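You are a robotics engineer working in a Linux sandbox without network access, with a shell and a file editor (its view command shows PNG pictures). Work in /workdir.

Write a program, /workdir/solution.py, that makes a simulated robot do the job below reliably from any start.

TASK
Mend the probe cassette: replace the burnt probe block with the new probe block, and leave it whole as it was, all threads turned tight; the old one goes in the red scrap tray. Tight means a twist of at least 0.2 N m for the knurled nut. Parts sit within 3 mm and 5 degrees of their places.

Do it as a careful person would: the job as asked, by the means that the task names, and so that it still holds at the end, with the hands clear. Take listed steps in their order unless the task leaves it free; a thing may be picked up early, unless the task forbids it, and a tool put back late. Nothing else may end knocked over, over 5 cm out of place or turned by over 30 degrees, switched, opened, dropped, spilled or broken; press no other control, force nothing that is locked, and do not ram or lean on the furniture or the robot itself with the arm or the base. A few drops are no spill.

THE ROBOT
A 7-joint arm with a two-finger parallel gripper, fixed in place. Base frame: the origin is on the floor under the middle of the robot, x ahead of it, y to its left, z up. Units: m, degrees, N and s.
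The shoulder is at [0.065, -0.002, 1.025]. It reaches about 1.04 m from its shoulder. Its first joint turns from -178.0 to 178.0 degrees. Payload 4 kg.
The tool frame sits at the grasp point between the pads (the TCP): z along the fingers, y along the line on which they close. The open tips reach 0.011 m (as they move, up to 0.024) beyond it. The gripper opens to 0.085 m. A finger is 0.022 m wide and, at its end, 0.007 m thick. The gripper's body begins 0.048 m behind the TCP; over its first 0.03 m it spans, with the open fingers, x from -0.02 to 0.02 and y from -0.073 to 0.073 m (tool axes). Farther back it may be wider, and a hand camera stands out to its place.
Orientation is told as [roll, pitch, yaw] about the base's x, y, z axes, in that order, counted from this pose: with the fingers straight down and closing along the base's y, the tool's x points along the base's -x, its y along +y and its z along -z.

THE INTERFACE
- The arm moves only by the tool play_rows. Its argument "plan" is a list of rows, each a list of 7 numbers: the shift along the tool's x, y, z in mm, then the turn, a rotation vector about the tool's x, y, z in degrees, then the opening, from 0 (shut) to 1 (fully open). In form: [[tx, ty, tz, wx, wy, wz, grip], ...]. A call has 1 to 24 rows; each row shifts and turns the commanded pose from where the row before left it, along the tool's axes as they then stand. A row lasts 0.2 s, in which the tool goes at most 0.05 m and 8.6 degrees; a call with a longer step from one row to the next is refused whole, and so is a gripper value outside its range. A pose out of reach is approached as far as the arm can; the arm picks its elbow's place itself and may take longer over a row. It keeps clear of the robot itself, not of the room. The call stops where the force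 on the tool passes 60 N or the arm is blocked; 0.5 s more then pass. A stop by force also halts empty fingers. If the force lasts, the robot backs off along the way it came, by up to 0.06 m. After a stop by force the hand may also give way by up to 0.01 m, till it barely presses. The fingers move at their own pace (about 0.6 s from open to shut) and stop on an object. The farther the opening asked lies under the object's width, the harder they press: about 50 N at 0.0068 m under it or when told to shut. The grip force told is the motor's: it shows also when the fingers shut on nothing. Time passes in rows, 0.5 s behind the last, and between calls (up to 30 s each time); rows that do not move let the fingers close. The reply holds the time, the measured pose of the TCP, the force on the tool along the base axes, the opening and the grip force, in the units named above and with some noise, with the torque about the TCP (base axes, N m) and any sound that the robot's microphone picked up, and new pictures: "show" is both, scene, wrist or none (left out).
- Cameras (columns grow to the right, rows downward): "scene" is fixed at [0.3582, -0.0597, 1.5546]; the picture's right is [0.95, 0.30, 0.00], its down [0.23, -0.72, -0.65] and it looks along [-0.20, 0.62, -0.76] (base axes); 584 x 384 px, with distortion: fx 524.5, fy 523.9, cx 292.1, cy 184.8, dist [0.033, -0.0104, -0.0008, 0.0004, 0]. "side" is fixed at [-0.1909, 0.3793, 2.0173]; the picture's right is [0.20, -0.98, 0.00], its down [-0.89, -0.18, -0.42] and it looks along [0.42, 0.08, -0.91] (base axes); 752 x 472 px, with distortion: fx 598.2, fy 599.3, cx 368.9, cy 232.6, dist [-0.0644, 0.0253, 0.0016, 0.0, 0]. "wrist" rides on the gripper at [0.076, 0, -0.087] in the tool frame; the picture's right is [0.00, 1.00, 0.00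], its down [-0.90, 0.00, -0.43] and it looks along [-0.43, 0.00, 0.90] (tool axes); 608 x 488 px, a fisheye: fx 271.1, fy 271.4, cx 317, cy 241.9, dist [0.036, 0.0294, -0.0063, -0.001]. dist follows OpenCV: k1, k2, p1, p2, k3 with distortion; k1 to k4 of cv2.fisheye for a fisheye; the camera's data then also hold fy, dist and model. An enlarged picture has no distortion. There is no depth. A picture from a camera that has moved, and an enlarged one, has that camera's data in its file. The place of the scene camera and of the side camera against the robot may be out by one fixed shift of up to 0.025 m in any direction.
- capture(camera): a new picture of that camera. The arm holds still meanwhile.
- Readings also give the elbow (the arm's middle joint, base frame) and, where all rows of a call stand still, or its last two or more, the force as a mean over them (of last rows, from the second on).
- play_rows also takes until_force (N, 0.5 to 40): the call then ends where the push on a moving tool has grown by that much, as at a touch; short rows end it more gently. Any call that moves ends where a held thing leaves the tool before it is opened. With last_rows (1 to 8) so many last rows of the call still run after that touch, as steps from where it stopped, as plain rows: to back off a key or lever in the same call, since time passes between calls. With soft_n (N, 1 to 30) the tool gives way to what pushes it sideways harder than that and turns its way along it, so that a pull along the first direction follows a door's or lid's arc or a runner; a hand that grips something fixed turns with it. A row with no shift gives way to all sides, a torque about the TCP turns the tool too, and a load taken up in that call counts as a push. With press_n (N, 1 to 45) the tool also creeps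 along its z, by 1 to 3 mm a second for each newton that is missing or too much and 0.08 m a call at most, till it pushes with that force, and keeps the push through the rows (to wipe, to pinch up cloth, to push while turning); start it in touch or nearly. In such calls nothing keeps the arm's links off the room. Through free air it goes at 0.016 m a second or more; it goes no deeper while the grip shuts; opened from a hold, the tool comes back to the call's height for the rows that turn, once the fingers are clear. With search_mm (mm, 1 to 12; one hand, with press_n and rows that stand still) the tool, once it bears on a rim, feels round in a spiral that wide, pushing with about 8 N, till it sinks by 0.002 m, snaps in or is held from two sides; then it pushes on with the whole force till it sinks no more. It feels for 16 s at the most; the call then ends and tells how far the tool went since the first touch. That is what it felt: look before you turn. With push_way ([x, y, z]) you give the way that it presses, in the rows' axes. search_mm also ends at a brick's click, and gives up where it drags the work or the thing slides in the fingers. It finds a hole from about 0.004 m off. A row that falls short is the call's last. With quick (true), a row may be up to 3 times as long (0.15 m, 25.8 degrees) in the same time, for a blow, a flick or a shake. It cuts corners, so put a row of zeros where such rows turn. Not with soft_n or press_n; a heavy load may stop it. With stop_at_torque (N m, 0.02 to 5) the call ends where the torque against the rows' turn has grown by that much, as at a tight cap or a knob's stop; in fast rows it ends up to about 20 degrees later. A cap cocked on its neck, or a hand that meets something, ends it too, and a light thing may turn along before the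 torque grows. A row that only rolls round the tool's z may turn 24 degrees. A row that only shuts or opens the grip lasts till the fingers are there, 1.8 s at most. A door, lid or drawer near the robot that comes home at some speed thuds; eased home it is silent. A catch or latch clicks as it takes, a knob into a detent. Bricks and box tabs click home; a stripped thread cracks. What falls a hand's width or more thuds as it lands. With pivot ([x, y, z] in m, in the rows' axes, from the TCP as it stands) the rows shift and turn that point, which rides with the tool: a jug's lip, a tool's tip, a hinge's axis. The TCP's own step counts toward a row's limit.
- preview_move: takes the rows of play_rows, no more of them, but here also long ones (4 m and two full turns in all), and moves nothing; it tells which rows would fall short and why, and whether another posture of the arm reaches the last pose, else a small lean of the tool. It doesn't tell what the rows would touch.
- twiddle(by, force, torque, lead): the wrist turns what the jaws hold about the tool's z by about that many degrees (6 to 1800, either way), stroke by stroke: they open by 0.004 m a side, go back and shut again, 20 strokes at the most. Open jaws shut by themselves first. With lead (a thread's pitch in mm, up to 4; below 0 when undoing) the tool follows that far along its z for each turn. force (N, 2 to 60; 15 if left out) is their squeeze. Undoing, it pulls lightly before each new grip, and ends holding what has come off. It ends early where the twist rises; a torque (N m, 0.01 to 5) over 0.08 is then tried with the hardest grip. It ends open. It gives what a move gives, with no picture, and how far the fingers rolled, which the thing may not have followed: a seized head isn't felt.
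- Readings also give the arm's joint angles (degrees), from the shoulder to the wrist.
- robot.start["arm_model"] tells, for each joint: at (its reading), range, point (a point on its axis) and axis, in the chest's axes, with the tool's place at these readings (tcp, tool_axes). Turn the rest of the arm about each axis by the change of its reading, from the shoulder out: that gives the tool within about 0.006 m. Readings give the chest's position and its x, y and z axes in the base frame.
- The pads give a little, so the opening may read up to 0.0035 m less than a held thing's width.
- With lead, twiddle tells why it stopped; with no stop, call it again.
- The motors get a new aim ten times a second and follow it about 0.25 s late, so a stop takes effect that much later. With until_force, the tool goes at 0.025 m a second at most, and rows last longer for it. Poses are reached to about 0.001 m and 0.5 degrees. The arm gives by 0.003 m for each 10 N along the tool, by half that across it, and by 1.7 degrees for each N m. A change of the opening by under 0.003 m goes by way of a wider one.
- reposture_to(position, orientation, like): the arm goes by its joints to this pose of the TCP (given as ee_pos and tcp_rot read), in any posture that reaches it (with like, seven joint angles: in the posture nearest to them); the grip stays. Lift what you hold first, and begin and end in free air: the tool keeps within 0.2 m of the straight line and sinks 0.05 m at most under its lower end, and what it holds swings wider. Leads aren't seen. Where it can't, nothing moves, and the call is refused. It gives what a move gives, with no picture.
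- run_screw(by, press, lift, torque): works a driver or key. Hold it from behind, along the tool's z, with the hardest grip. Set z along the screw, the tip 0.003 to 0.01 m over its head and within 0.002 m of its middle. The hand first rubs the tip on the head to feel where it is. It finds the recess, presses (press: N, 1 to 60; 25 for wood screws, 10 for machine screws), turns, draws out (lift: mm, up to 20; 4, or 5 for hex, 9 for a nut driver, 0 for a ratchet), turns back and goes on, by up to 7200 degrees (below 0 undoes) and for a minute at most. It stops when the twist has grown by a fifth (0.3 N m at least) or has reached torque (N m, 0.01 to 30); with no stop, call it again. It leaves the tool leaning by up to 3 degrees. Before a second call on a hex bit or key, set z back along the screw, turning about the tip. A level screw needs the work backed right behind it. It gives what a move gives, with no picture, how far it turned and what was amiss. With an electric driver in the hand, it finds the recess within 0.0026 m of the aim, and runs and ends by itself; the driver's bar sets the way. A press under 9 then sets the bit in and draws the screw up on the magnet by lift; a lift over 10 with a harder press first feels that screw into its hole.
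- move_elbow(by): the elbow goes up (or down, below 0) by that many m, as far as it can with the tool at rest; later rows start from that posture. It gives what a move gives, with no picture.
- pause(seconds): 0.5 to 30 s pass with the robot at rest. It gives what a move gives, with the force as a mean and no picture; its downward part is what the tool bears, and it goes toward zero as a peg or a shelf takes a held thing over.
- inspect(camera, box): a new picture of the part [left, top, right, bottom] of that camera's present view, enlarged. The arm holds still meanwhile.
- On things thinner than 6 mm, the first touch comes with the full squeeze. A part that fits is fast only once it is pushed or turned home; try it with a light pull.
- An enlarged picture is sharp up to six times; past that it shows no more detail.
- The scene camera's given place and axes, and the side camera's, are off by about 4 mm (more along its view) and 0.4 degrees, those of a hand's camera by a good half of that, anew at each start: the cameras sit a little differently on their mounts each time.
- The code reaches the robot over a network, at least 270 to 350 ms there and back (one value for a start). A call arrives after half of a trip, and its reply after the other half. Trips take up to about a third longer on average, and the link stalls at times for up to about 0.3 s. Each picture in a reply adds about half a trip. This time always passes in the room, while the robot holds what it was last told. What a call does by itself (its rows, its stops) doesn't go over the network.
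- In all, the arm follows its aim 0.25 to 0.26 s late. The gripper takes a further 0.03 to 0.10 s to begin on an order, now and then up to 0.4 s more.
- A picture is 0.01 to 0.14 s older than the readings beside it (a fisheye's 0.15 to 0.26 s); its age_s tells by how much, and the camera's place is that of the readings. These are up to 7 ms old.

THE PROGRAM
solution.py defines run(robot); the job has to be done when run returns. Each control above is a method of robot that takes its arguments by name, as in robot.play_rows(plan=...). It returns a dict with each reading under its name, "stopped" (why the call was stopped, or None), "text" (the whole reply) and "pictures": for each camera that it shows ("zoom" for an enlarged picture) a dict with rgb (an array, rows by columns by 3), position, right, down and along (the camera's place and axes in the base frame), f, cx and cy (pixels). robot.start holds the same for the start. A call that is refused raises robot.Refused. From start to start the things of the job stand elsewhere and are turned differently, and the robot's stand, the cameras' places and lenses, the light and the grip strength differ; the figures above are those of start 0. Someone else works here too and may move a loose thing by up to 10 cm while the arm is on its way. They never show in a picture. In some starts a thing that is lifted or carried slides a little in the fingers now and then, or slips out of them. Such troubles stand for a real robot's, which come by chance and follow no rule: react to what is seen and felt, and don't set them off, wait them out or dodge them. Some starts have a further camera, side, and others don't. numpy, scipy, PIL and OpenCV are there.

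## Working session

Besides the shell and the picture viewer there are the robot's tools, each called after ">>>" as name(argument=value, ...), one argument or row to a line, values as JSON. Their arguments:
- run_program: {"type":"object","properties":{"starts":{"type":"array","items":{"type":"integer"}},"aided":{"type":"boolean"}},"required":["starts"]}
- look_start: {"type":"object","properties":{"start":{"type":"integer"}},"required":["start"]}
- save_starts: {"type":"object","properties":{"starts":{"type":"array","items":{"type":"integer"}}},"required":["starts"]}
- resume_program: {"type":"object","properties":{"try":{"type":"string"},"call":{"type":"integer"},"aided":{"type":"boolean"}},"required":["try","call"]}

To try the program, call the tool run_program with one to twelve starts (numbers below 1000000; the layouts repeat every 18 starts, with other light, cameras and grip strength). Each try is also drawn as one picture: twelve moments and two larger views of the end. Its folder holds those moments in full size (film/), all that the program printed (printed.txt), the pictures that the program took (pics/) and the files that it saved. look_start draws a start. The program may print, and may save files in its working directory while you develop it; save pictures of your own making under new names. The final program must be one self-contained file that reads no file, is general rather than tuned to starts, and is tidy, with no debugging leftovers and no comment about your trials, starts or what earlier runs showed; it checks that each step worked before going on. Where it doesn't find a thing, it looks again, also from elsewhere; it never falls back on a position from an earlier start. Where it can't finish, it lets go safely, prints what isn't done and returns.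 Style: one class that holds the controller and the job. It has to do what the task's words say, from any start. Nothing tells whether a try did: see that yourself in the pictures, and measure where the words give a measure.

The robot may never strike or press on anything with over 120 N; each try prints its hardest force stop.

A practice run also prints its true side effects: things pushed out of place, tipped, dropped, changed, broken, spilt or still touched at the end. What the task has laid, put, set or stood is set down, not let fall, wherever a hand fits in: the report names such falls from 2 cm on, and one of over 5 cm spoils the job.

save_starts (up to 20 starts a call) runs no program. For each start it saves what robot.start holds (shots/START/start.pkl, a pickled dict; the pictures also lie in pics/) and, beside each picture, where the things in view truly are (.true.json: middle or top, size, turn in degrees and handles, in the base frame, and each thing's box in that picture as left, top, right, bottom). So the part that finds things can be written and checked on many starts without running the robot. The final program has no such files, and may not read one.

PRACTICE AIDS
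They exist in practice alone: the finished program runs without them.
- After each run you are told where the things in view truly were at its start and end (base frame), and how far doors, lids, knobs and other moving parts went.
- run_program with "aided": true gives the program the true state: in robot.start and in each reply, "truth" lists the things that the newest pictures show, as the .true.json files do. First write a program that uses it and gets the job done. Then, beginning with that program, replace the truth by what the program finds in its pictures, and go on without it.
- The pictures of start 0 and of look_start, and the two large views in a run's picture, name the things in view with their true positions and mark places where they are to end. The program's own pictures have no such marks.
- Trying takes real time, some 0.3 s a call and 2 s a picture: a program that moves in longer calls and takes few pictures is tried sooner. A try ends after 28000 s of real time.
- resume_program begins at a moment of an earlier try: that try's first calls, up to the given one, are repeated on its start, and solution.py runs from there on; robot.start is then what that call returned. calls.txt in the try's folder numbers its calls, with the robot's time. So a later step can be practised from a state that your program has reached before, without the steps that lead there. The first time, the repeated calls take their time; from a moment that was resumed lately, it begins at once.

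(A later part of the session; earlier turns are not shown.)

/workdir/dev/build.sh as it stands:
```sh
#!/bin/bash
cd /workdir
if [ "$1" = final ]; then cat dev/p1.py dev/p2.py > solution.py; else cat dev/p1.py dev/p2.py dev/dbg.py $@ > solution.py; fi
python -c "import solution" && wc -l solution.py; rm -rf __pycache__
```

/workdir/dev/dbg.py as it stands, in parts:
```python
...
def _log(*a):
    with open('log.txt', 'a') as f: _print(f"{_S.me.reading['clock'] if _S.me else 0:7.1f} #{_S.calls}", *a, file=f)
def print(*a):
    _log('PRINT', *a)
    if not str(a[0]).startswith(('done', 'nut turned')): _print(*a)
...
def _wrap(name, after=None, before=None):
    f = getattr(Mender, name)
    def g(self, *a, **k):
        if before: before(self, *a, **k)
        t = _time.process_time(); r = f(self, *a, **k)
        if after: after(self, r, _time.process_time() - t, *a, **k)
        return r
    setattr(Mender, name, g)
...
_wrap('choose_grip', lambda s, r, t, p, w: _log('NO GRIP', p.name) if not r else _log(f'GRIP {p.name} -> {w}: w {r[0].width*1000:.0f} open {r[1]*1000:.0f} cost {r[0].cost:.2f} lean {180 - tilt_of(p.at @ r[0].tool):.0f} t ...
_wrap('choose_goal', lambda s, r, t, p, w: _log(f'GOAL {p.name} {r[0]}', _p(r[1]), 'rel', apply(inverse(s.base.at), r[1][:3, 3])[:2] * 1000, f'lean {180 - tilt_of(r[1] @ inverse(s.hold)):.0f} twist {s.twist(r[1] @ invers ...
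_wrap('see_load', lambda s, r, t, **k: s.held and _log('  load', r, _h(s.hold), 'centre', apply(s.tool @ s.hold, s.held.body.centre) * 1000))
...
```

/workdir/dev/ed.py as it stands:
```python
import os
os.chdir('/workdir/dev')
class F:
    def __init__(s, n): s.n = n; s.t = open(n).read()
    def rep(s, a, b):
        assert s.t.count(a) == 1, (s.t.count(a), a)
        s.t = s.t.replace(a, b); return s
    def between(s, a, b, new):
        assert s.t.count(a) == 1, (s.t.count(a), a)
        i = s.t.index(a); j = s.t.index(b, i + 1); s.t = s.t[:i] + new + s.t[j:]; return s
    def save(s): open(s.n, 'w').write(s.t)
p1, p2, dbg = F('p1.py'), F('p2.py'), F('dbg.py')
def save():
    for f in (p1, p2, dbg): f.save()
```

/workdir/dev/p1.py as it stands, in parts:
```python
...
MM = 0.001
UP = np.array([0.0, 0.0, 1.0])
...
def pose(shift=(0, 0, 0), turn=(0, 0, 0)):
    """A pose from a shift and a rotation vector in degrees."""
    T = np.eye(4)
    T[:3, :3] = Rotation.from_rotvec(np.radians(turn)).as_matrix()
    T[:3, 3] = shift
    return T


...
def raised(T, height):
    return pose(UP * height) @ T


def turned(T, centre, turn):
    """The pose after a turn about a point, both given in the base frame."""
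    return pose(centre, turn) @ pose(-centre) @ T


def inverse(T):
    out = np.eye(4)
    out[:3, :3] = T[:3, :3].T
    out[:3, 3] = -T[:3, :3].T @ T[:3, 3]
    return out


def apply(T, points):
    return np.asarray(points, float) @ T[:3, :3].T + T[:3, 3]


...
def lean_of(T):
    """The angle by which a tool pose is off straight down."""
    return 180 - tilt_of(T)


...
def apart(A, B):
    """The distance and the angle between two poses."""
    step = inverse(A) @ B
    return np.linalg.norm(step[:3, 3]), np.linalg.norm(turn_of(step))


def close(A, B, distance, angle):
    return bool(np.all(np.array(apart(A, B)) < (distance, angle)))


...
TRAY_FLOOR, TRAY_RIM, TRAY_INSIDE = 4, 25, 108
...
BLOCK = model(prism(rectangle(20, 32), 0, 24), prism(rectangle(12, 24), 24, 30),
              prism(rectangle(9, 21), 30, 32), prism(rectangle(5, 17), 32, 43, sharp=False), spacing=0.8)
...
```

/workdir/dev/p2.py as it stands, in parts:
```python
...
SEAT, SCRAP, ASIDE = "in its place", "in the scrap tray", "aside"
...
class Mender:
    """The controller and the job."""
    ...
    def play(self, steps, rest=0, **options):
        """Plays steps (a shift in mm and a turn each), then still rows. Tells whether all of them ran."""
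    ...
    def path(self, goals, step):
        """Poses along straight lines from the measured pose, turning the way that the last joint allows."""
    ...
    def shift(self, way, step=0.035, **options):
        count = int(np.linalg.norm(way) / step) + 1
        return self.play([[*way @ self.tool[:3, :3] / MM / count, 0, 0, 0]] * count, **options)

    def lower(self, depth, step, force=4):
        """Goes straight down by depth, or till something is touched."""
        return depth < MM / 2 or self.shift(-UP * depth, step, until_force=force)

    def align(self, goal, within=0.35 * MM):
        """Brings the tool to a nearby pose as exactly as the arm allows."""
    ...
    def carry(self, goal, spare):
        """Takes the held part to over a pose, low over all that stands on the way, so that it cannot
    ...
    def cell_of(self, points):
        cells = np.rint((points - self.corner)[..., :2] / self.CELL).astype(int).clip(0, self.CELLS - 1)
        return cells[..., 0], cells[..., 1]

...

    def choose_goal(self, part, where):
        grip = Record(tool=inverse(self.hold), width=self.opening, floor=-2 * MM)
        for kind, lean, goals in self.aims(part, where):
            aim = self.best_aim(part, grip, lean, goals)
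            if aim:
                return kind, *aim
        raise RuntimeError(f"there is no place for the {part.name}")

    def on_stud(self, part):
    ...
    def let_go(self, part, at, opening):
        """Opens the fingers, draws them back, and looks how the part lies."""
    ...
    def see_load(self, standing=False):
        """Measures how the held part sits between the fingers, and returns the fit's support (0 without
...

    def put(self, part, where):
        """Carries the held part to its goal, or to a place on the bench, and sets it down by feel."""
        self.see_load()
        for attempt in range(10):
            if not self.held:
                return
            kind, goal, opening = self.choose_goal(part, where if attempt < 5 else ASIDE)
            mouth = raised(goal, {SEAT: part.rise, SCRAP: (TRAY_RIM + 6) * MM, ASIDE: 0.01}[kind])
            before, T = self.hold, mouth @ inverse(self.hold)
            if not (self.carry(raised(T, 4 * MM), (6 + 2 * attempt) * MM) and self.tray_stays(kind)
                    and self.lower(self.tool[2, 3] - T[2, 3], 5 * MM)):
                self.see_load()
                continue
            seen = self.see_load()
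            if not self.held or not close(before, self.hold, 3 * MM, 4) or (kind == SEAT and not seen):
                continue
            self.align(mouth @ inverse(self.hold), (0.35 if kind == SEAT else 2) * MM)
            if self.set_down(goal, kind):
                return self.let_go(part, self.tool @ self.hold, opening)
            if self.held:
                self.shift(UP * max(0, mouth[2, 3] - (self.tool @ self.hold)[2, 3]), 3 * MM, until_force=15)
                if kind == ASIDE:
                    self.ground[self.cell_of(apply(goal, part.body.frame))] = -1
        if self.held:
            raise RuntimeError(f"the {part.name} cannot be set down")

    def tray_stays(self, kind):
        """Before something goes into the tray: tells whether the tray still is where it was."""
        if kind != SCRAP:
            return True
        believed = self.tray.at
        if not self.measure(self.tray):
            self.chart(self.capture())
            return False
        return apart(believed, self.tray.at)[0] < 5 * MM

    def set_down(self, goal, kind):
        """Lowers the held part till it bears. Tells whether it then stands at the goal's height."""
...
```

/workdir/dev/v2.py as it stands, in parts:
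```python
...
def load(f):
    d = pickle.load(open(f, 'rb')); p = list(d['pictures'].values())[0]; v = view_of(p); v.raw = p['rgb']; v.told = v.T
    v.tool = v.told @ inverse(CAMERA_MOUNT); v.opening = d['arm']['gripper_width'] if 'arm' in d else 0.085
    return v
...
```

```bash
cd /workdir; cp dev/p1.py dev/p1_v19.py; cp dev/p2.py dev/p2_v19.py; cd dev; python - <<'E'
from ed import *
p2.rep('''                return kind, *aim
        raise RuntimeError(f"there is no place for the {part.name}")
''','''                return kind, *aim
        return None
''')
p2.rep('''    def choose_goal(self, part, where):
''','''    def choose_goal(self, part, where):
        """The kind of place to which the held part can go, its pose there, and the opening that frees it."""
''')
p2.between('''    def put(self, part, where):
''','''    def tray_stays(self, kind):''','''    def put(self, part, where):
        """Carries the held part to its goal, or to a place on the bench, and sets it down."""
        gripped, sights = self.hold, [self.see_load()]
        for attempt in range(9):
            aim = self.held and sights.count(0) < 2 and self.choose_goal(part, where if attempt < 5 else ASIDE)
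            if not aim:
                break
            kind, goal, opening = aim
            mouth = raised(goal, {SEAT: part.rise, SCRAP: (TRAY_RIM + 6) * MM, ASIDE: 0.01}[kind])
            before, T = self.hold, mouth @ inverse(self.hold)
            arrived = (self.carry(raised(T, 4 * MM), (6 + 2 * attempt if sights[-1] else 25) * MM)
                       and self.tray_stays(kind) and self.lower(self.tool[2, 3] - T[2, 3], 5 * MM))
            sights.append(self.see_load())
            if not (arrived and self.held and close(before, self.hold, 3 * MM, 4) and (sights[-1] or kind != SEAT)):
                continue
            self.align(mouth @ inverse(self.hold), (0.35 if kind == SEAT else 2) * MM)
            if self.set_down(goal, kind):
                return self.let_go(part, self.tool @ self.hold, opening)
            if self.held:
                self.shift(UP * max(0, mouth[2, 3] - (self.tool @ self.hold)[2, 3]), 3 * MM, until_force=15)
                if kind == ASIDE:
                    self.ground[self.cell_of(apply(goal, part.body.frame))] = -1
        if self.held:
            self.hold = gripped
            self.put_by_feel(part)

    def put_by_feel(self, part):
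        """Sets a part that has shifted too far in the fingers down on bare bench, to be gripped anew."""
        aim = self.choose_goal(part, ASIDE)
        if aim and self.carry(raised(aim[1], 0.025) @ inverse(self.hold), 0.025):
            self.lower((self.tool @ self.hold)[2, 3] - aim[1][2, 3] + 0.01, 2 * MM)
            self.let_go(part, self.tool @ self.hold, aim[2])
        if self.held:
            raise RuntimeError(f"the {part.name} cannot be set down")

''')
dbg.rep('''_wrap('choose_goal', lambda s, r, t, p, w: _log(f'GOAL''','''_wrap('put_by_feel', before=lambda s, p: _log('BY FEEL', p.name))
_wrap('choose_goal', lambda s, r, t, p, w: _log('NO GOAL') if not r else _log(f'GOAL''')
save()
E
cat > x_half.py <<'E'

# ======== injected half drops (development only) ========
_rng = np.random.default_rng()
_carry, _count = Mender.carry, {}
def _slip_carry(self, goal, spare):
    part = self.held
    if _count.get(id(part), 0) >= 1 or _rng.random() > (1 if part.body is BLOCK else 0.3) or apart(self.tool, goal)[0] < 0.03:
        return _carry(self, goal, spare)
    _count[id(part)] = _count.get(id(part), 0) + 1
    move = self.move
    def cut(*path, **k):
        del self.move
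        poses = self.path(path, 0.015)
        if part.body is BLOCK:
            good = [i for i, T in enumerate(poses) if 0.028 < abs(apply(inverse(self.base.at), (T @ self.hold)[:3, 3])[1]) < 0.056]
        else:
            good = [i for i, T in enumerate(poses) if 0.012 < abs(apply(inverse(self.base.at), (T @ self.hold)[:3, 3])[1]) < 0.04]
        n = _rng.choice(good) if good else _rng.integers(2, len(poses))
        move(*poses[:n + 1], step=0.016)
        at, order = self.tool @ self.hold, self.order
        _log('INJECT', part.name, 'from', np.round(apply(inverse(self.base.at), at[:3, 3]) * 1000), f'{n}/{len(poses)}')
        self.order = self.opening + 0.008
        self.held = None; self.play([], rest=3); self.held = part
        self.order = order
        return move(*poses[n + 1:n + 3] or poses[-1:], rest=3)
    self.move = cut
    return _carry(self, goal, spare)
Mender.carry = _slip_carry
_bring = Mender.bring
def _short(self, part, where):
    if part is self.retainer and where == SEAT: raise RuntimeError('TEST OVER')
    return _bring(self, part, where)
Mender.bring = _short
E
cd ..; dev/build.sh dev/x_half.py; awk 'length>120' dev/p1.py dev/p2.py
```

```text
1686 solution.py
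```

>>> run_program(
  starts=[1,6,7,8,10,11,14,15],
  aided=true,
)

```text
start 1: the program ran to its end; ended at 777 s after 385 calls; force stops 0; side effects: none; picture: runs/025_start1/film.png
truly, at the start (base frame, m): probe block middle [0.206, 0.554, 0.775], turned -45.0 degrees; probe block middle [0.257, 0.503, 0.775], turned -45.0 degrees; new probe block middle [0.251, 0.651, 0.761], turned -9.0 degrees; retainer plate middle [0.232, 0.529, 0.782], turned -45.0 degrees; guide plate middle [0.232, 0.529, 0.793], turned -45.0 degrees; knurled nut middle [0.18, 0.581, 0.799], turned -45.0 degrees; knurled nut middle [0.284, 0.477, 0.799], turned -45.0 degrees; burnt probe block middle [0.232, 0.529, 0.775], turned -45.0 degrees; red scrap tray top [0.444, 0.444, 0.744], turned -45.0 degrees; scrap tray middle [0.444, 0.444, 0.752], turned -45.0 degrees; power relay middle [0.674, 0.2, 0.757], turned -55.0 degrees
truly, at the end (base frame, m): probe block middle [0.206, 0.554, 0.775], turned -45.0 degrees; probe block middle [0.257, 0.503, 0.775], turned -45.0 degrees; new probe block middle [0.232, 0.53, 0.775], turned 135.0 degrees; retainer plate middle [-0.048, 0.569, 0.744], turned -45.0 degrees; guide plate middle [0.145, 0.443, 0.747], turned -45.0 degrees; knurled nut middle [0.064, 0.586, 0.749], turned 75.0 degrees; knurled nut middle [0.337, 0.376, 0.749], turned -164.0 degrees; burnt probe block middle [0.445, 0.444, 0.765], turned -135.0 degrees; red scrap tray top [0.444, 0.444, 0.744], turned -45.0 degrees; scrap tray middle [0.444, 0.444, 0.752], turned -45.0 degrees; leaflet middle [0.444, 0.735, 0.873], turned -51.0 degrees
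the burnt probe block slipped out of the fingers
the new probe block slipped out of the fingers
Stopped: TEST OVER. Not done: put the retainer plate back; put the guide plate back; tighten the first nut; tighten the second nut; check the whole.

start 6: the program ran to its end; ended at 897 s after 479 calls; force stops 0; side effects: none; picture: runs/025_start6/film.png
truly, at the start (base frame, m): probe block middle [0.277, 0.554, 0.775], turned -45.0 degrees; probe block middle [0.328, 0.503, 0.775], turned -45.0 degrees; new probe block middle [0.348, 0.663, 0.761], turned 114.0 degrees; retainer plate middle [0.303, 0.529, 0.782], turned -45.0 degrees; guide plate middle [0.303, 0.529, 0.793], turned -45.0 degrees; knurled nut middle [0.25, 0.581, 0.799], turned -45.0 degrees; knurled nut middle [0.355, 0.477, 0.799], turned -45.0 degrees; burnt probe block middle [0.303, 0.529, 0.775], turned -45.0 degrees; red scrap tray top [0.515, 0.444, 0.744], turned -45.0 degrees; scrap tray middle [0.515, 0.444, 0.752], turned -45.0 degrees; power relay middle [0.745, 0.2, 0.757], turned -55.0 degrees; power relay middle [0.794, 0.25, 0.757], turned -50.0 degrees
truly, at the end (base frame, m): probe block middle [0.277, 0.554, 0.775], turned -45.0 degrees; probe block middle [0.328, 0.503, 0.775], turned -45.0 degrees; new probe block middle [0.302, 0.529, 0.775], turned 135.0 degrees; retainer plate middle [0.244, 0.476, 0.744], turned -42.0 degrees; guide plate middle [0.211, 0.438, 0.747], turned -43.0 degrees; knurled nut middle [0.135, 0.585, 0.749], turned -135.0 degrees; knurled nut middle [0.391, 0.345, 0.749], turned -135.0 degrees; burnt probe block middle [0.515, 0.445, 0.765], turned -135.0 degrees; red scrap tray top [0.515, 0.444, 0.744],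 turned -45.0 degrees; scrap tray middle [0.515, 0.444, 0.752], turned -45.0 degrees; leaflet middle [0.517, 0.748, 0.873], turned -52.0 degrees
the knurled nut slipped out of the fingers
the retainer plate slipped out of the fingers
the burnt probe block slipped out of the fingers
the new probe block slipped out of the fingers
Stopped: TEST OVER. Not done: put the retainer plate back; put the guide plate back; tighten the first nut; tighten the second nut; check the whole.

start 7: the program ran to its end; ended at 762 s after 406 calls; force stops 0; side effects: none; picture: runs/025_start7/film.png
truly, at the start (base frame, m): probe block middle [0.348, 0.554, 0.775], turned -45.0 degrees; probe block middle [0.399, 0.503, 0.775], turned -45.0 degrees; new probe block middle [0.333, 0.481, 0.761], turned 141.0 degrees; retainer plate middle [0.373, 0.529, 0.782], turned -45.0 degrees; guide plate middle [0.373, 0.529, 0.793], turned -45.0 degrees; knurled nut middle [0.321, 0.581, 0.799], turned -45.0 degrees; knurled nut middle [0.426, 0.477, 0.799], turned -45.0 degrees; burnt probe block middle [0.373, 0.529, 0.775], turned -45.0 degrees; red scrap tray top [0.585, 0.444, 0.744], turned -45.0 degrees
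truly, at the end (base frame, m): probe block middle [0.348, 0.554, 0.775], turned -45.0 degrees; probe block middle [0.399, 0.504, 0.775], turned -45.0 degrees; new probe block middle [0.373, 0.53, 0.775], turned 135.0 degrees; retainer plate middle [0.095, 0.584, 0.744], turned 135.0 degrees; guide plate middle [0.254, 0.426, 0.747], turned -45.0 degrees; knurled nut middle [0.206, 0.57, 0.749], turned -135.0 degrees; knurled nut middle [0.477, 0.377, 0.749], turned 166.0 degrees; burnt probe block middle [0.586, 0.445, 0.765], turned -135.0 degrees; red scrap tray top [0.586, 0.444, 0.744], turned -45.0 degrees; scrap tray middle [0.586, 0.444, 0.752], turned -45.0 degrees; leaflet middle [0.58, 0.724, 0.873], turned -51.0 degrees
the retainer plate slipped out of the fingers
the new probe block slipped out of the fingers
Stopped: TEST OVER. Not done: put the retainer plate back; put the guide plate back; tighten the first nut; tighten the second nut; check the whole.

start 8: the program ran to its end; ended at 848 s after 426 calls; force stops 0; side effects: none; picture: runs/025_start8/film.png
truly, at the start (base frame, m): probe block middle [0.488, 0.296, 0.775], turned -90.0 degrees; probe block middle [0.488, 0.224, 0.775], turned -90.0 degrees; new probe block middle [0.443, 0.413, 0.761], turned -52.0 degrees; retainer plate middle [0.488, 0.26, 0.782], turned -90.0 degrees; guide plate middle [0.488, 0.26, 0.793], turned -90.0 degrees; knurled nut middle [0.488, 0.334, 0.799], turned -90.0 degrees; knurled nut middle [0.488, 0.186, 0.799], turned -90.0 degrees; burnt probe block middle [0.488, 0.26, 0.775], turned -90.0 degrees; red scrap tray top [0.578, 0.05, 0.744], turned -90.0 degrees
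truly, at the end (base frame, m): probe block middle [0.488, 0.296, 0.775], turned -90.0 degrees; probe block middle [0.488, 0.224, 0.775], turned -90.0 degrees; new probe block middle [0.488, 0.26, 0.775], turned -89.0 degrees; retainer plate middle [0.369, 0.252, 0.744], turned -90.0 degrees; guide plate middle [0.608, 0.252, 0.747], turned -90.0 degrees; knurled nut middle [0.367, 0.396, 0.749], turned -75.0 degrees; knurled nut middle [0.464, 0.092, 0.749], turned 15.0 degrees; burnt probe block middle [0.579, 0.049, 0.765], turned -90.0 degrees; red scrap tray top [0.578, 0.05, 0.744], turned -90.0 degrees; scrap tray middle [0.578, 0.05, 0.752], turned -90.0 degrees; leaflet middle [0.79, 0.266, 0.873], turned -97.0 degrees
the knurled nut slipped out of the fingers
the burnt probe block slipped out of the fingers
Stopped: TEST OVER. Not done: put the retainer plate back; put the guide plate back; tighten the first nut; tighten the second nut; check the whole.

start 10: the program ran to its end; ended at 691 s after 348 calls; force stops 0; side effects: none; picture: runs/025_start10/film.png
truly, at the start (base frame, m): probe block middle [0.206, 0.554, 0.775], turned -45.0 degrees; probe block middle [0.257, 0.503, 0.775], turned -45.0 degrees; new probe block middle [0.295, 0.646, 0.761], turned -165.0 degrees; retainer plate middle [0.232, 0.529, 0.782], turned -45.0 degrees; guide plate middle [0.232, 0.529, 0.793], turned -45.0 degrees; knurled nut middle [0.18, 0.581, 0.799], turned -45.0 degrees; knurled nut middle [0.284, 0.477, 0.799], turned -45.0 degrees; burnt probe block middle [0.232, 0.529, 0.775], turned -45.0 degrees; red scrap tray top [0.444, 0.444, 0.744], turned -45.0 degrees
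truly, at the end (base frame, m): probe block middle [0.206, 0.554, 0.775], turned -45.0 degrees; probe block middle [0.257, 0.503, 0.775], turned -45.0 degrees; new probe block middle [0.232, 0.529, 0.775], turned -45.0 degrees; retainer plate middle [-0.033, 0.538, 0.744], turned -45.0 degrees; guide plate middle [0.16, 0.426, 0.747], turned -45.0 degrees; knurled nut middle [0.063, 0.537, 0.749], turned 46.0 degrees; knurled nut middle [0.336, 0.376, 0.749], turned -163.0 degrees; burnt probe block middle [0.445, 0.445, 0.765], turned -45.0 degrees; red scrap tray top [0.444, 0.444, 0.744], turned -45.0 degrees; scrap tray middle [0.444, 0.444, 0.752], turned -45.0 degrees; leaflet middle [0.444, 0.733, 0.873], turned -41.0 degrees
the knurled nut slipped out of the fingers
the knurled nut slipped out of the fingers
the burnt probe block slipped out of the fingers
Stopped: TEST OVER. Not done: put the retainer plate back; put the guide plate back; tighten the first nut; tighten the second nut; check the whole.

start 11: the program ran to its end; ended at 742 s after 399 calls; force stops 0; side effects: none; picture: runs/025_start11/film.png
truly, at the start (base frame, m): probe block middle [0.488, 0.096, 0.775], turned -90.0 degrees; probe block middle [0.488, 0.024, 0.775], turned -90.0 degrees; new probe block middle [0.628, 0.099, 0.761], turned -76.0 degrees; retainer plate middle [0.488, 0.06, 0.782], turned -90.0 degrees; guide plate middle [0.488, 0.06, 0.793], turned -90.0 degrees; knurled nut middle [0.488, 0.134, 0.799], turned -90.0 degrees; knurled nut middle [0.488, -0.014, 0.799], turned -90.0 degrees; burnt probe block middle [0.488, 0.06, 0.775], turned -90.0 degrees; red scrap tray top [0.578, -0.15, 0.744], turned -90.0 degrees; power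 relay middle [0.568, -0.485, 0.757], turned -100.0 degrees; scrap tray middle [0.578, -0.15, 0.752], turned -90.0 degrees
truly, at the end (base frame, m): probe block middle [0.488, 0.096, 0.775], turned -90.0 degrees; probe block middle [0.488, 0.024, 0.775], turned -90.0 degrees; new probe block middle [0.488, 0.06, 0.775], turned 90.0 degrees; retainer plate middle [0.566, 0.06, 0.744], turned -93.0 degrees; guide plate middle [0.384, 0.292, 0.747], turned -90.0 degrees; knurled nut middle [0.479, 0.244, 0.749], turned 166.0 degrees; knurled nut middle [0.449, -0.156, 0.749], turned -135.0 degrees; burnt probe block middle [0.579, -0.154, 0.765], turned 173.0 degrees; red scrap tray top [0.578, -0.15, 0.744], turned -90.0 degrees; scrap tray middle [0.578, -0.15, 0.752], turned -90.0 degrees; leaflet middle [0.804, 0.061, 0.873], turned -96.0 degrees
the knurled nut slipped out of the fingers
the guide plate slipped out of the fingers
the retainer plate slipped out of the fingers
Stopped: TEST OVER. Not done: put the retainer plate back; put the guide plate back; tighten the first nut; tighten the second nut; check the whole.

start 14: the program ran to its end; ended at 707 s after 362 calls; force stops 0; side effects: none; picture: runs/025_start14/film.png
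truly, at the start (base frame, m): probe block middle [0.277, 0.625, 0.775], turned -45.0 degrees; probe block middle [0.328, 0.574, 0.775], turned -45.0 degrees; new probe block middle [0.401, 0.453, 0.761], turned 131.0 degrees; retainer plate middle [0.303, 0.6, 0.782], turned -45.0 degrees; guide plate middle [0.303, 0.6, 0.793], turned -45.0 degrees; knurled nut middle [0.25, 0.652, 0.799], turned -45.0 degrees; knurled nut middle [0.355, 0.547, 0.799], turned -45.0 degrees; burnt probe block middle [0.303, 0.6, 0.775], turned -45.0 degrees; red scrap tray top [0.515, 0.515, 0.744], turned -45.0 degrees
truly, at the end (base frame, m): probe block middle [0.278, 0.625, 0.775], turned -45.0 degrees; probe block middle [0.328, 0.574, 0.775], turned -45.0 degrees; new probe block middle [0.302, 0.6, 0.775], turned 135.0 degrees; retainer plate middle [0.055, 0.592, 0.744], turned -45.0 degrees; guide plate middle [0.215, 0.447, 0.747], turned -45.0 degrees; knurled nut middle [0.166, 0.576, 0.749], turned 105.0 degrees; knurled nut middle [0.311, 0.447, 0.749], turned -164.0 degrees; burnt probe block middle [0.516, 0.516, 0.765], turned -45.0 degrees; red scrap tray top [0.515, 0.515, 0.744], turned -45.0 degrees; scrap tray middle [0.515, 0.515, 0.752], turned -45.0 degrees; leaflet middle [0.538, 0.831, 0.873], turned -49.0 degrees
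the guide plate slipped out of the fingers
the burnt probe block slipped out of the fingers
the new probe block slipped out of the fingers
Stopped: TEST OVER. Not done: put the retainer plate back; put the guide plate back; tighten the first nut; tighten the second nut; check the whole.

start 15: the program ran to its end; ended at 385 s after 174 calls; force stops 0; side effects: none; picture: runs/025_start15/film.png
truly, at the start (base frame, m): probe block middle [0.313, 0.59, 0.775], turned -45.0 degrees; probe block middle [0.363, 0.539, 0.775], turned -45.0 degrees; new probe block middle [0.234, 0.559, 0.761], turned 180.0 degrees; retainer plate middle [0.338, 0.564, 0.782], turned -45.0 degrees; guide plate middle [0.338, 0.564, 0.793], turned -45.0 degrees; knurled nut middle [0.286, 0.617, 0.799], turned -45.0 degrees; knurled nut middle [0.39, 0.512, 0.799], turned -45.0 degrees; burnt probe block middle [0.338, 0.564, 0.775], turned -45.0 degrees; red scrap tray top [0.55, 0.479, 0.744], turned -45.0 degrees
truly, at the end (base frame, m): probe block middle [0.313, 0.59, 0.775], turned -45.0 degrees; probe block middle [0.363, 0.539, 0.775], turned -45.0 degrees; new probe block middle [0.234, 0.559, 0.761], turned 180.0 degrees; retainer plate middle [0.338, 0.564, 0.782], turned -45.0 degrees; guide plate middle [0.338, 0.564, 0.793], turned -45.0 degrees; knurled nut middle [0.1, 0.678, 0.753], turned 131.0 degrees; knurled nut middle [0.442, 0.412, 0.749], turned 73.0 degrees; burnt probe block middle [0.338, 0.564, 0.775], turned -45.0 degrees; red scrap tray top [0.55, 0.479, 0.744], turned -45.0 degrees
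the knurled nut slipped out of the fingers
Stopped: it found no way there; nothing moved. Not done: take the second nut off; take the guide plate off; take the retainer plate off; tell the burnt block; put the burnt block in the tray; seat the new block; put the retainer plate back; put the guide plate back; tighten the first nut; tighten the second nut; check the whole.
```

```bash
cd /workdir; grep -c "BY FEEL" runs/025_*/log.txt; grep -A12 "BY FEEL" runs/025_*/log.txt | cut -c1-230 | head -50; echo; tail -32 runs/025_start15/log.txt | cut -c1-260; tail -12 runs/025_start15/calls.txt | cut -c1-300
```

```text
runs/025_start1/log.txt:0
runs/025_start10/log.txt:0
runs/025_start11/log.txt:1
runs/025_start14/log.txt:0
runs/025_start15/log.txt:0
runs/025_start6/log.txt:0
runs/025_start7/log.txt:1
runs/025_start8/log.txt:0
runs/025_start11/log.txt:  672.4 #357 BY FEEL new probe block
runs/025_start11/log.txt-  672.4 #357 GOAL new probe block aside [640.0 164.0 740.0] yaw -150.0 tilt 0.0 rel [ 103.86 -152.6 ] lean 0 twist 14 strain 0.0 0.0s
runs/025_start11/log.txt-  679.7 #358    play 21 {'until_force': 10} tcp [640.  163.7 797.9] F [0.2, -0.6, -0.6] Tz 0.01 w 0.0301 42.9  
runs/025_start11/log.txt-  679.7 #358   carry True 0.0s
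runs/025_start11/log.txt-  682.2 #359    play 18 {'until_force': 4} tcp [640.6 163.8 786.5] F [-0.2, 0.1, 0.5] Tz 0.02 w 0.0301 43.1 STOP stopped in row 9: the force on the tool changed by as much as was asked; the commanded pose 
runs/025_start11/log.txt-  687.6 #364   see ov58 new probe block ok s 0.92 c 0.91 n 11 0.2s [642.1 162.0 741.0] yaw -148.8 tilt 1.1 centre [642.45 162.23 762.53] TRUE [642. 162. 761.] 31.0 0
runs/025_start11/log.txt-  687.6 #364      kept [642.0 161.9 740.0] yaw -148.5 tilt 0.0 centre [642.02 161.94 761.54]
runs/025_start11/log.txt-  687.6 #364 GRIP new probe block -> in its place: w 32 open 48 cost 0.00 lean 0 twist 16 strain 0.0 0.0s
runs/025_start11/log.txt-  691.2 #368   see ov59 new probe block ok s 0.91 c 0.90 n 11 0.2s [641.9 161.9 740.6] yaw -148.9 tilt 1.1 centre [642.25 162.1  762.05] TRUE [642. 162. 761.] 31.0 0
runs/025_start11/log.txt-  691.2 #368      kept [642.0 162.0 740.0] yaw -148.8 tilt 0.0 centre [642.04 161.97 761.54]
runs/025_start11/log.txt-  701.1 #374    play 13 {'until_force': 4} tcp [640.9 160.9 772.3] F [0.1, 0.9, -0.6] Tz -0.03 w 0.0484 0.1  
runs/025_start11/log.txt-  704.7 #378   see ov60 new probe block ok s 0.84 c 0.84 n 52 0.4s [641.1 161.3 738.8] yaw -148.7 tilt 0.8 centre [641.37 161.46 760.33] TRUE [642. 162. 761.] 31.0 0
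runs/025_start11/log.txt-  704.7 #378   load 0.8517441860465116 tcp-in-part [ 0.21  0.08 33.36] z [ -0.    0.  -57.3] y [-0.  57.3  0. ] centre [642.36 161.84 761.54]
--
runs/025_start7/log.txt:  580.0 #290 BY FEEL burnt probe block
runs/025_start7/log.txt-  580.0 #290 GOAL burnt probe block aside [397.3 328.9 739.7] yaw 30.0 tilt 0.0 rel [-158.73  124.26] lean 0 twist -15 strain 0.0 0.0s
runs/025_start7/log.txt-  592.1 #292    play 32 {'until_force': 10} tcp [397.2 326.8 798. ] F [-0.1, -0.5, -0.1] Tz 0.02 w 0.0301 35.5  
runs/025_start7/log.txt-  592.1 #292   carry True 0.1s
runs/025_start7/log.txt-  594.5 #293    play 18 {'until_force': 4} tcp [396.3 327.6 787.4] F [-0.2, -0.9, 0.7] Tz 0.02 w 0.0301 36.3 STOP stopped in row 8: the force on the tool changed by as much as was asked; the commanded pose 
runs/025_start7/log.txt-  599.4 #298   see ov45 burnt probe block ok s 0.93 c 0.74 n 11 0.2s [399.2 325.3 740.9] yaw 29.9 tilt 0.5 centre [399.14 325.45 762.36] TRUE [399. 326. 761.] -150.0 0
runs/025_start7/log.txt-  599.4 #298      kept [398.8 325.1 739.7] yaw 30.1 tilt 0.0 centre [398.8  325.14 761.17]
runs/025_start7/log.txt-  599.4 #298 GRIP burnt probe block -> in the scrap tray: w 32 open 48 cost 0.00 lean 0 twist -14 strain 0.0 0.0s
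runs/025_start7/log.txt-  603.0 #302   see ov46 burnt probe block ok s 0.82 c 0.74 n 11 0.1s [398.9 325.1 740.2] yaw 30.4 tilt 0.4 centre [399.04 325.25 761.68] TRUE [399. 326. 761.] -150.0 0
runs/025_start7/log.txt-  603.0 #302      kept [398.8 325.1 739.7] yaw 30.1 tilt 0.0 centre [398.78 325.12 761.17]
runs/025_start7/log.txt-  614.2 #309    play 13 {'until_force': 4} tcp [398.8 326.6 773.1] F [0.4, 1.3, 0.2] Tz -0.01 w 0.0482 0.1  
runs/025_start7/log.txt-  621.1 #316   see ov47 burnt probe block ok s 0.86 c 0.65 n 52 0.3s [399.2 325.3 740.3] yaw 30.3 tilt 0.3 centre [399.1  325.33 761.81] TRUE [400. 325. 761.] -150.0 0
runs/025_start7/log.txt-  621.1 #316   load 0.8688046647230321 tcp-in-part [-0.23 -0.15 33.43] z [ -0.    0.  -57.3] y [  0.  -57.3  -0. ] centre [398.72 325.05 761.17]

  233.1 #109    play 6 {'until_force': 4} tcp [285.2 616.4 817.8] F [0.1, -0.9, 0.9] Tz 0.0 w 0.0362 0.0  
  244.4 #116   stroke [-0.04 -0.08 -0.17] F [0.5, 3.2, -0.7] w 0.0254 39.0 J [51.0, 71.9, -64.1, 50.5, 59.8, 82.7, 84.5]
  255.4 #119   stroke [0.96 0.12 0.87] F [1.0, -3.1, -3.1] w 0.0251 39.2 J [53.9, 67.6, -50.1, 49.9, 46.7, 78.0, 88.7]
  266.5 #122   stroke [0.36 0.12 1.8 ] F [0.1, 0.6, 1.8] w 0.0252 39.3 J [53.7, 67.8, -50.9, 49.5, 47.1, 78.6, 88.6]
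  277.4 #124   stroke [0.16 0.02 1.53] F [-0.3, 0.3, -4.6] w 0.0253 39.3 J [53.3, 68.3, -53.1, 49.6, 49.1, 79.3, 88.2]
  288.3 #126   stroke [-0.54  0.02  1.37] F [-2.7, 1.7, -3.2] w 0.0251 39.0 J [52.6, 69.3, -56.2, 49.5, 51.8, 80.4, 87.2]
  298.7 #128   stroke [-0.54 -0.08  1.7 ] F [-2.4, 2.0, 0.6] w 0.0251 38.9 J [53.5, 67.8, -52.1, 49.9, 48.3, 78.9, 88.2]
  309.9 #131   stroke [-0.14  0.22  1.73] F [-1.6, 0.7, -2.3] w 0.0251 39.2 J [53.2, 68.3, -53.7, 49.8, 49.8, 79.5, 87.6]
  320.9 #134   stroke [-0.34  0.02  1.07] F [-4.4, -0.1, 0.4] w 0.0252 38.2 J [53.6, 67.8, -52.1, 49.6, 48.2, 79.1, 88.8]
  331.9 #137   stroke [-0.54  0.12  1.2 ] F [-5.0, -0.8, 1.6] w 0.0253 39.0 J [53.1, 68.4, -54.1, 49.6, 49.9, 79.8, 87.7]
  334.3 #138    play 8 {'until_force': 6} tcp [286.7 616.6 838.4] F [0.2, -0.6, -0.5] Tz -0.02 w 0.0253 38.8  
  334.3 #138   pick True width 0.0253 38.8
  335.7 #140   see ov17 knurled nut ok s 0.92 c 0.99 n 52 0.3s [287.0 616.6 809.9] yaw 29.2 tilt 0.8 centre [286.91 616.58 818.88] TRUE [287. 617. 819.] -45.0 0
  335.7 #140   load 0.9191919191919192 tcp-in-part [-0.32  0.35 28.23] z [ -0.58   0.33 -57.3 ] y [28.65 49.62  0.  ] centre [286.91 616.58 818.88]
  335.7 #140 GOAL knurled nut aside [154.0 588.2 739.7] yaw -60.0 tilt 0.0 rel [146.92 113.34] lean 1 twist 9 strain 0.1 0.0s
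  338.9 #141 INJECT knurled nut from [97. 35. 57.] 6/23
  342.2 #143 PRINT the knurled nut slipped out of the fingers
  342.2 #143   carry False 0.0s
  342.2 #143 SEEK knurled nut
  347.8 #148   see ov18 knurled nut ok s 0.86 c 0.88 n 222 1.2s [170.1 650.7 752.1] yaw 161.4 tilt 90.0 centre [167.28 642.11 752.1 ] TRUE [167. 642. 753.] -18.0 90
  347.8 #148      kept [170.2 650.6 752.2] yaw -18.2 tilt 90.0 centre [167.37 642.1  752.23]
  353.6 #151   see ov19 knurled nut ok s 0.84 c 0.87 n 11 0.2s [169.9 650.6 753.0] yaw -18.1 tilt 89.9 centre [167.14 642.09 752.98] TRUE [167. 642. 753.] -18.0 90
  353.6 #151      kept [169.9 650.5 752.2] yaw -18.2 tilt 90.0 centre [167.11 641.97 752.23]
  353.6 #152 GRIP knurled nut -> aside: w 25 open 41 cost 1.40 lean 50 twist -9 strain 6.1 0.2s
  360.4 #156   see ov20 knurled nut ok s 0.98 c 0.81 n 11 0.2s [170.0 650.5 753.1] yaw -18.2 tilt 90.1 centre [167.18 641.97 753.09] TRUE [167. 642. 753.] -18.0 90
  360.4 #156      kept [170.1 650.6 752.2] yaw -18.3 tilt 90.0 centre [167.26 642.1  752.23]
  367.5 #160    play 9 {'until_force': 4} tcp [159.5 623.2 766.4] F [-0.1, 0.0, -0.3] Tz 0.0 w 0.0417 0.1  
  377.9 #170   see ov21 knurled nut NO s 0.00 c 0.00 n 11 0.2s [174.0 650.6 752.4] yaw -33.4 tilt 90.4 centre [169.01 643.11 752.33] TRUE [100. 678. 753.] 131.0 90
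  377.9 #170   pick False width 0.085 0.0
  377.9 #170 SEEK knurled nut
  382.5 #172 PRINT Stopped: it found no way there; nothing moved. Not done: take the second nut off; take the guide plate off; take the retainer plate off; tell the burnt block; put the burnt block in the tray; seat the new block; put the retainer plate back; 
  384.9 #174 END real 375
162 369.5 s play_rows
163 370.4 s play_rows
164 371.4 s play_rows
165 372.6 s play_rows
166 373.8 s play_rows
167 374.8 s play_rows
168 376.5 s play_rows
169 377.9 s play_rows
170 378.2 s inspect
171 382.5 s play_rows
172 383.9 s play_rows
173 384.9 s play_rows
```

View /workdir/runs/025_start15/film.png

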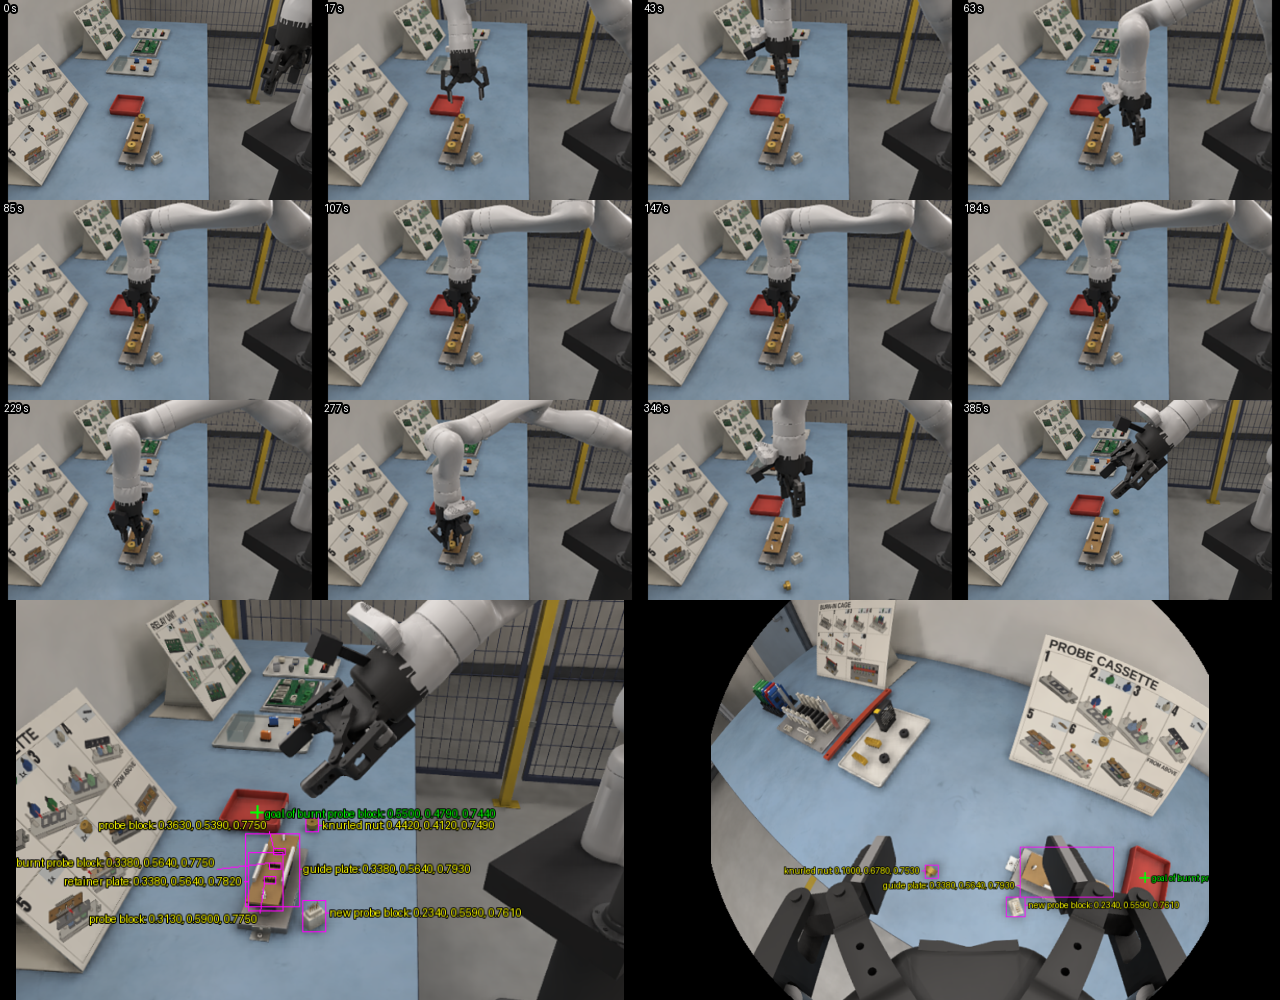

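```bash
cd /workdir; cp solution.py /tmp/sol_half.py; cat > solution.py <<'E'
import numpy as np
from scipy.spatial.transform import Rotation
def run(robot):
    s = robot.start
    print({k: s[k] for k in ('ee_pos', 'tcp_rot', 'joint angles', 'elbow') if k in s})
    print(s['text'][:1500])
    if 'arm_model' in s: print(s['arm_model']['range'])
E
python - <<'E'
import pickle,glob
for n in (15,):
    s=pickle.load(open(f'/workdir/shots/{n}/start.pkl','rb'))
    print(s['ee_pos'],s['tcp_rot'],s['joint angles'],s['arm_model'])
for n in range(18):
    try:
        s=pickle.load(open(f'/workdir/shots/{n}/start.pkl','rb'))
        print(n, s['ee_pos'],s['tcp_rot'],s['joint angles'])
    except Exception as e: print(n,e)
E
```

```text
[0.0037, 0.3764, 1.0668] [0.0, 0.0, 0.0] [98.3, 9.9, 0.0, 91.6, 0.0, 78.4, 81.7] {'at': [98.31, 9.92, 0.01, 91.64, -0.01, 78.45, 81.69], 'range': [[-175.0, 175.0], [-126.0, 126.0], [-175.0, 175.0], [2.0, 145.0], [-175.0, 175.0], [-117.0, 117.0], [-175.0, 175.0]], 'point': [[0.06, 0.0, -0.1284], [0.0653, 0.0008, 0.0], [0.0664, 0.0376, 0.2072], [0.0548, 0.0725, 0.4145], [0.0191, 0.2736, 0.3727], [0.0039, 0.3763, 0.3515], [0.0037, 0.3762, 0.184]], 'axis': [[0.0, 0.0, 1.0], [-0.9895, -0.1445, 0.0], [0.0249, -0.1704, -0.9851], [-0.9895, -0.1443, 0.0], [0.1414, -0.9695, 0.2004], [-0.9895, -0.1443, 0.0001], [0.0, 0.0002, 1.0]], 'slides': [False, False, False, False, False, False, False], 'tcp': [0.0037, 0.3762, 0.042], 'tool_axes': [[-1.0, 0.0002, 0.0], [0.0002, 1.0, -0.0002], [0.0, -0.0002, -1.0]]}
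0 [-0.1224, 0.3558, 1.0691] [0.0, 0.0, 0.0] [68.6, 31.2, -79.7, 86.5, 30.7, 87.6, 32.0]
1 [0.3322, 0.3179, 1.0234] [0.0, 0.0, 0.0] [49.4, 16.4, 0.2, 91.3, -0.1, 72.3, 130.8]
2 [0.2175, 0.3777, 1.0923] [0.0, 0.0, 0.0] [66.1, 13.3, -1.4, 82.7, 0.3, 84.0, 112.5]
3 [0.0362, 0.4584, 1.022] [0.0, 0.0, 0.0] [92.3, 21.8, -0.7, 83.7, 0.3, 74.5, 87.0]
4 [0.3016, 0.3473, 1.0926] [0.0, 0.0, 0.0] [55.9, 15.1, 1.3, 80.2, -0.3, 84.7, 125.4]
5 [-0.1183, 0.3572, 1.0783] [0.0, 0.0, 0.0] [68.3, 29.8, -78.4, 85.2, 29.2, 88.4, 34.2]
6 [0.4668, 0.3285, 1.0201] [0.1, -0.1, 0.0] [33.9, 30.9, -8.6, 69.9, 4.5, 79.4, 137.9]
7 [0.1091, 0.4463, 1.0176] [0.1, -0.1, 0.0] [84.0, 20.5, 0.5, 86.4, 0.0, 72.9, 96.5]
8 [0.1533, 0.4352, 1.0833] [0.0, 0.0, 0.0] [78.4, 18.3, 1.0, 77.4, -0.3, 84.3, 102.6]
9 [0.2336, 0.3965, 1.0124] [0.0, 0.0, 0.0] [65.7, 18.7, -0.7, 90.1, 0.2, 71.2, 113.6]
10 [0.111, 0.3594, 1.1046] [0.0, 0.0, 0.0] [81.3, 6.8, -0.5, 88.4, 0.1, 84.8, 98.2]
11 [0.3442, -0.305, 1.0738] [0.0, 0.0, 0.0] [-47.0, 14.6, 0.3, 84.3, -0.1, 81.1, -132.7]
12 [0.1358, 0.4393, 1.0771] [0.0, 0.0, 0.0] [83.0, 18.4, 4.3, 78.4, -1.4, 83.2, 101.2]
13 [0.4135, 0.1813, 1.0264] [0.0, 0.0, 0.0] [-1.4, 17.3, -37.6, 93.6, 10.9, 72.9, 141.8]
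14 [0.0929, 0.4499, 1.0358] [0.1, -0.1, 0.0] [85.9, 20.2, 0.3, 83.5, 0.0, 76.2, 94.4]
15 [0.0037, 0.3764, 1.0668] [0.0, 0.0, 0.0] [98.3, 9.9, 0.0, 91.6, 0.0, 78.4, 81.7]
16 [0.3046, 0.3445, 1.0137] [0.0, 0.0, 0.0] [53.7, 17.4, -1.0, 91.8, 0.3, 70.8, 125.2]
17 [0.3478, 0.3008, 1.0626] [0.0, 0.0, 0.0] [43.8, 14.9, -3.1, 86.0, 0.8, 79.1, 133.1]
```

>>> resume_program(
  try="025_start15",
  call=171,
)

```text
start 15: the program ran to its end; ended at 383 s after 0 calls; force stops 0; side effects: none; picture: runs/026_start15/film.png
truly, at the start (base frame, m): probe block middle [0.313, 0.59, 0.775], turned -45.0 degrees; probe block middle [0.363, 0.539, 0.775], turned -45.0 degrees; new probe block middle [0.234, 0.559, 0.761], turned 180.0 degrees; retainer plate middle [0.338, 0.564, 0.782], turned -45.0 degrees; guide plate middle [0.338, 0.564, 0.793], turned -45.0 degrees; knurled nut middle [0.286, 0.617, 0.799], turned -45.0 degrees; knurled nut middle [0.39, 0.512, 0.799], turned -45.0 degrees; burnt probe block middle [0.338, 0.564, 0.775], turned -45.0 degrees; red scrap tray top [0.55, 0.479, 0.744], turned -45.0 degrees
truly, at the end (base frame, m): probe block middle [0.313, 0.59, 0.775], turned -45.0 degrees; probe block middle [0.363, 0.539, 0.775], turned -45.0 degrees; new probe block middle [0.234, 0.559, 0.761], turned 180.0 degrees; retainer plate middle [0.338, 0.564, 0.782], turned -45.0 degrees; guide plate middle [0.338, 0.564, 0.793], turned -45.0 degrees; knurled nut middle [0.1, 0.678, 0.753], turned 131.0 degrees; knurled nut middle [0.442, 0.412, 0.749], turned 73.0 degrees; burnt probe block middle [0.338, 0.564, 0.775], turned -45.0 degrees; red scrap tray top [0.55, 0.479, 0.744], turned -45.0 degrees
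{'ee_pos': [0.1618, 0.6231, 1.0619], 'tcp_rot': [0.0, 50.3, -108.5], 'joint angles': [137.6, 37.9, 82.6, 105.1, 100.2, -33.4, -126.2], 'elbow': [-0.1276, 0.1862, 1.3547]}
clock: 382.5
ee_pos: [0.1618, 0.6231, 1.0619]
tcp_rot: [0.0, 50.3, -108.5]
force: [-0.1, -0.3, -0.5]
ft_torque: [0.0, 0.02, -0.01]
gripper_width: 0.0853
grip_force: 0.1
joint angles: [137.6, 37.9, 82.6, 105.1, 100.2, -33.4, -126.2]
elbow: [-0.1276, 0.1862, 1.3547]
joints allow a turn about the tool's z of: [50.0, -10.0]
chest position: [-0.0, -0.0, 1.0247]
chest axes: [[1.0, 0.0, 0.0], [0.0, 1.0, 0.0], [0.0, 0.0, 1.0]]
[[-175.0, 175.0], [-126.0, 126.0], [-175.0, 175.0], [2.0, 145.0], [-175.0, 175.0], [-117.0, 117.0], [-175.0, 175.0]]
```

```bash
cd /workdir; cat dev/p1.py > /tmp/m.py; python - <<'E'
import sys; sys.path.insert(0,'/tmp')
from m import *
import pickle
np.set_printoptions(suppress=True, precision=3, linewidth=200)
s=pickle.load(open('/workdir/shots/15/start.pkl','rb')); arm=s['arm_model']
def fk(q):
    T=np.eye(4); T[:3,:3]=np.transpose(arm['tool_axes']); T[:3,3]=arm['tcp']
    for at,p,a,x in list(zip(arm['at'],arm['point'],arm['axis'],q))[::-1]:
        T=turned(T,np.array(p),np.array(a)*(x-at))
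    return pose(s['chest position'])@T
now=np.array([137.6, 37.9, 82.6, 105.1, 100.2, -33.4, -126.2]); first=np.array(s['joint angles'])
for sh in np.linspace(0,1,11):
    T=fk(now+(first-now)*sh); print(round(sh,1),T[:3,3],round(lean_of(T)), round(np.hypot(*T[:2,3]),2))
T=fk(now); print(Rotation.from_matrix(T[:3,:3]*[-1,1,-1]).as_euler('xyz',degrees=True))
E
grep -l -E "reposture" runs/*/calls.txt | while read f; do echo $f $(grep -c reposture $f); done
```

```text
0.0 [0.162 0.623 1.063] 50 0.64
0.1 [0.18  0.654 1.089] 58 0.68
0.2 [0.203 0.667 1.11 ] 63 0.7
0.3 [0.227 0.664 1.121] 65 0.7
0.4 [0.244 0.646 1.118] 63 0.69
0.5 [0.247 0.618 1.104] 58 0.67
0.6 [0.232 0.582 1.083] 49 0.63
0.7 [0.197 0.54  1.062] 39 0.57
0.8 [0.143 0.492 1.049] 26 0.51
0.9 [0.076 0.439 1.05 ] 13 0.45
1.0 [0.004 0.377 1.067] 0 0.38
[   0.      50.386 -108.524]
runs/015_start17/calls.txt 1
runs/021_start17/calls.txt 1
runs/024_start4/calls.txt 1
runs/024_start9/calls.txt 3
runs/025_start1/calls.txt 1
runs/025_start6/calls.txt 2
```

```bash
cd /workdir; cat dev/p1.py > solution.py; cat >> solution.py <<'E'
def run(robot):
    s = robot.start; arm = s['arm_model']
    def fk(q):
        T=np.eye(4); T[:3,:3]=np.transpose(arm['tool_axes']); T[:3,3]=arm['tcp']
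        for at,p,a,x in list(zip(arm['at'],arm['point'],arm['axis'],q))[::-1]:
            T=turned(T,np.array(p),np.array(a)*(x-at))
        return pose(s['chest position'])@T
    now = np.array(s['joint angles']); first = np.array([98.3, 9.9, 0.0, 91.6, 0.0, 78.4, 81.7])
    for sh in (0.25, 0.5, 0.75, 1):
        q = now + (first - now) * sh; T = fk(q)
        try:
            r = robot.reposture_to(position=T[:3,3].tolist(), orientation=Rotation.from_matrix(T[:3,:3]*[-1,1,-1]).as_euler('xyz',degrees=True).tolist(), like=q.tolist())
            print(sh, np.round(q), r['joint angles'], r['ee_pos'], r['stopped'])
        except robot.Refused as e:
            print(sh, 'refused', e)
E
```

```text
(no output)
```

>>> resume_program(
  try="025_start15",
  call=171,
)

```text
start 15: the program ran to its end; ended at 384 s after 4 calls; force stops 0; side effects: none; picture: runs/027_start15/film.png
truly, at the start (base frame, m): probe block middle [0.313, 0.59, 0.775], turned -45.0 degrees; probe block middle [0.363, 0.539, 0.775], turned -45.0 degrees; new probe block middle [0.234, 0.559, 0.761], turned 180.0 degrees; retainer plate middle [0.338, 0.564, 0.782], turned -45.0 degrees; guide plate middle [0.338, 0.564, 0.793], turned -45.0 degrees; knurled nut middle [0.286, 0.617, 0.799], turned -45.0 degrees; knurled nut middle [0.39, 0.512, 0.799], turned -45.0 degrees; burnt probe block middle [0.338, 0.564, 0.775], turned -45.0 degrees; red scrap tray top [0.55, 0.479, 0.744], turned -45.0 degrees
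truly, at the end (base frame, m): probe block middle [0.313, 0.59, 0.775], turned -45.0 degrees; probe block middle [0.363, 0.539, 0.775], turned -45.0 degrees; new probe block middle [0.234, 0.559, 0.761], turned 180.0 degrees; retainer plate middle [0.338, 0.564, 0.782], turned -45.0 degrees; guide plate middle [0.338, 0.564, 0.793], turned -45.0 degrees; knurled nut middle [0.1, 0.678, 0.753], turned 131.0 degrees; knurled nut middle [0.442, 0.412, 0.749], turned 73.0 degrees; burnt probe block middle [0.338, 0.564, 0.775], turned -45.0 degrees; red scrap tray top [0.55, 0.479, 0.744], turned -45.0 degrees
0.25 refused it found no way there; nothing moved
0.5 refused it found no way there; nothing moved
0.75 refused it found no way there; nothing moved
1 refused it found no way there; nothing moved
```

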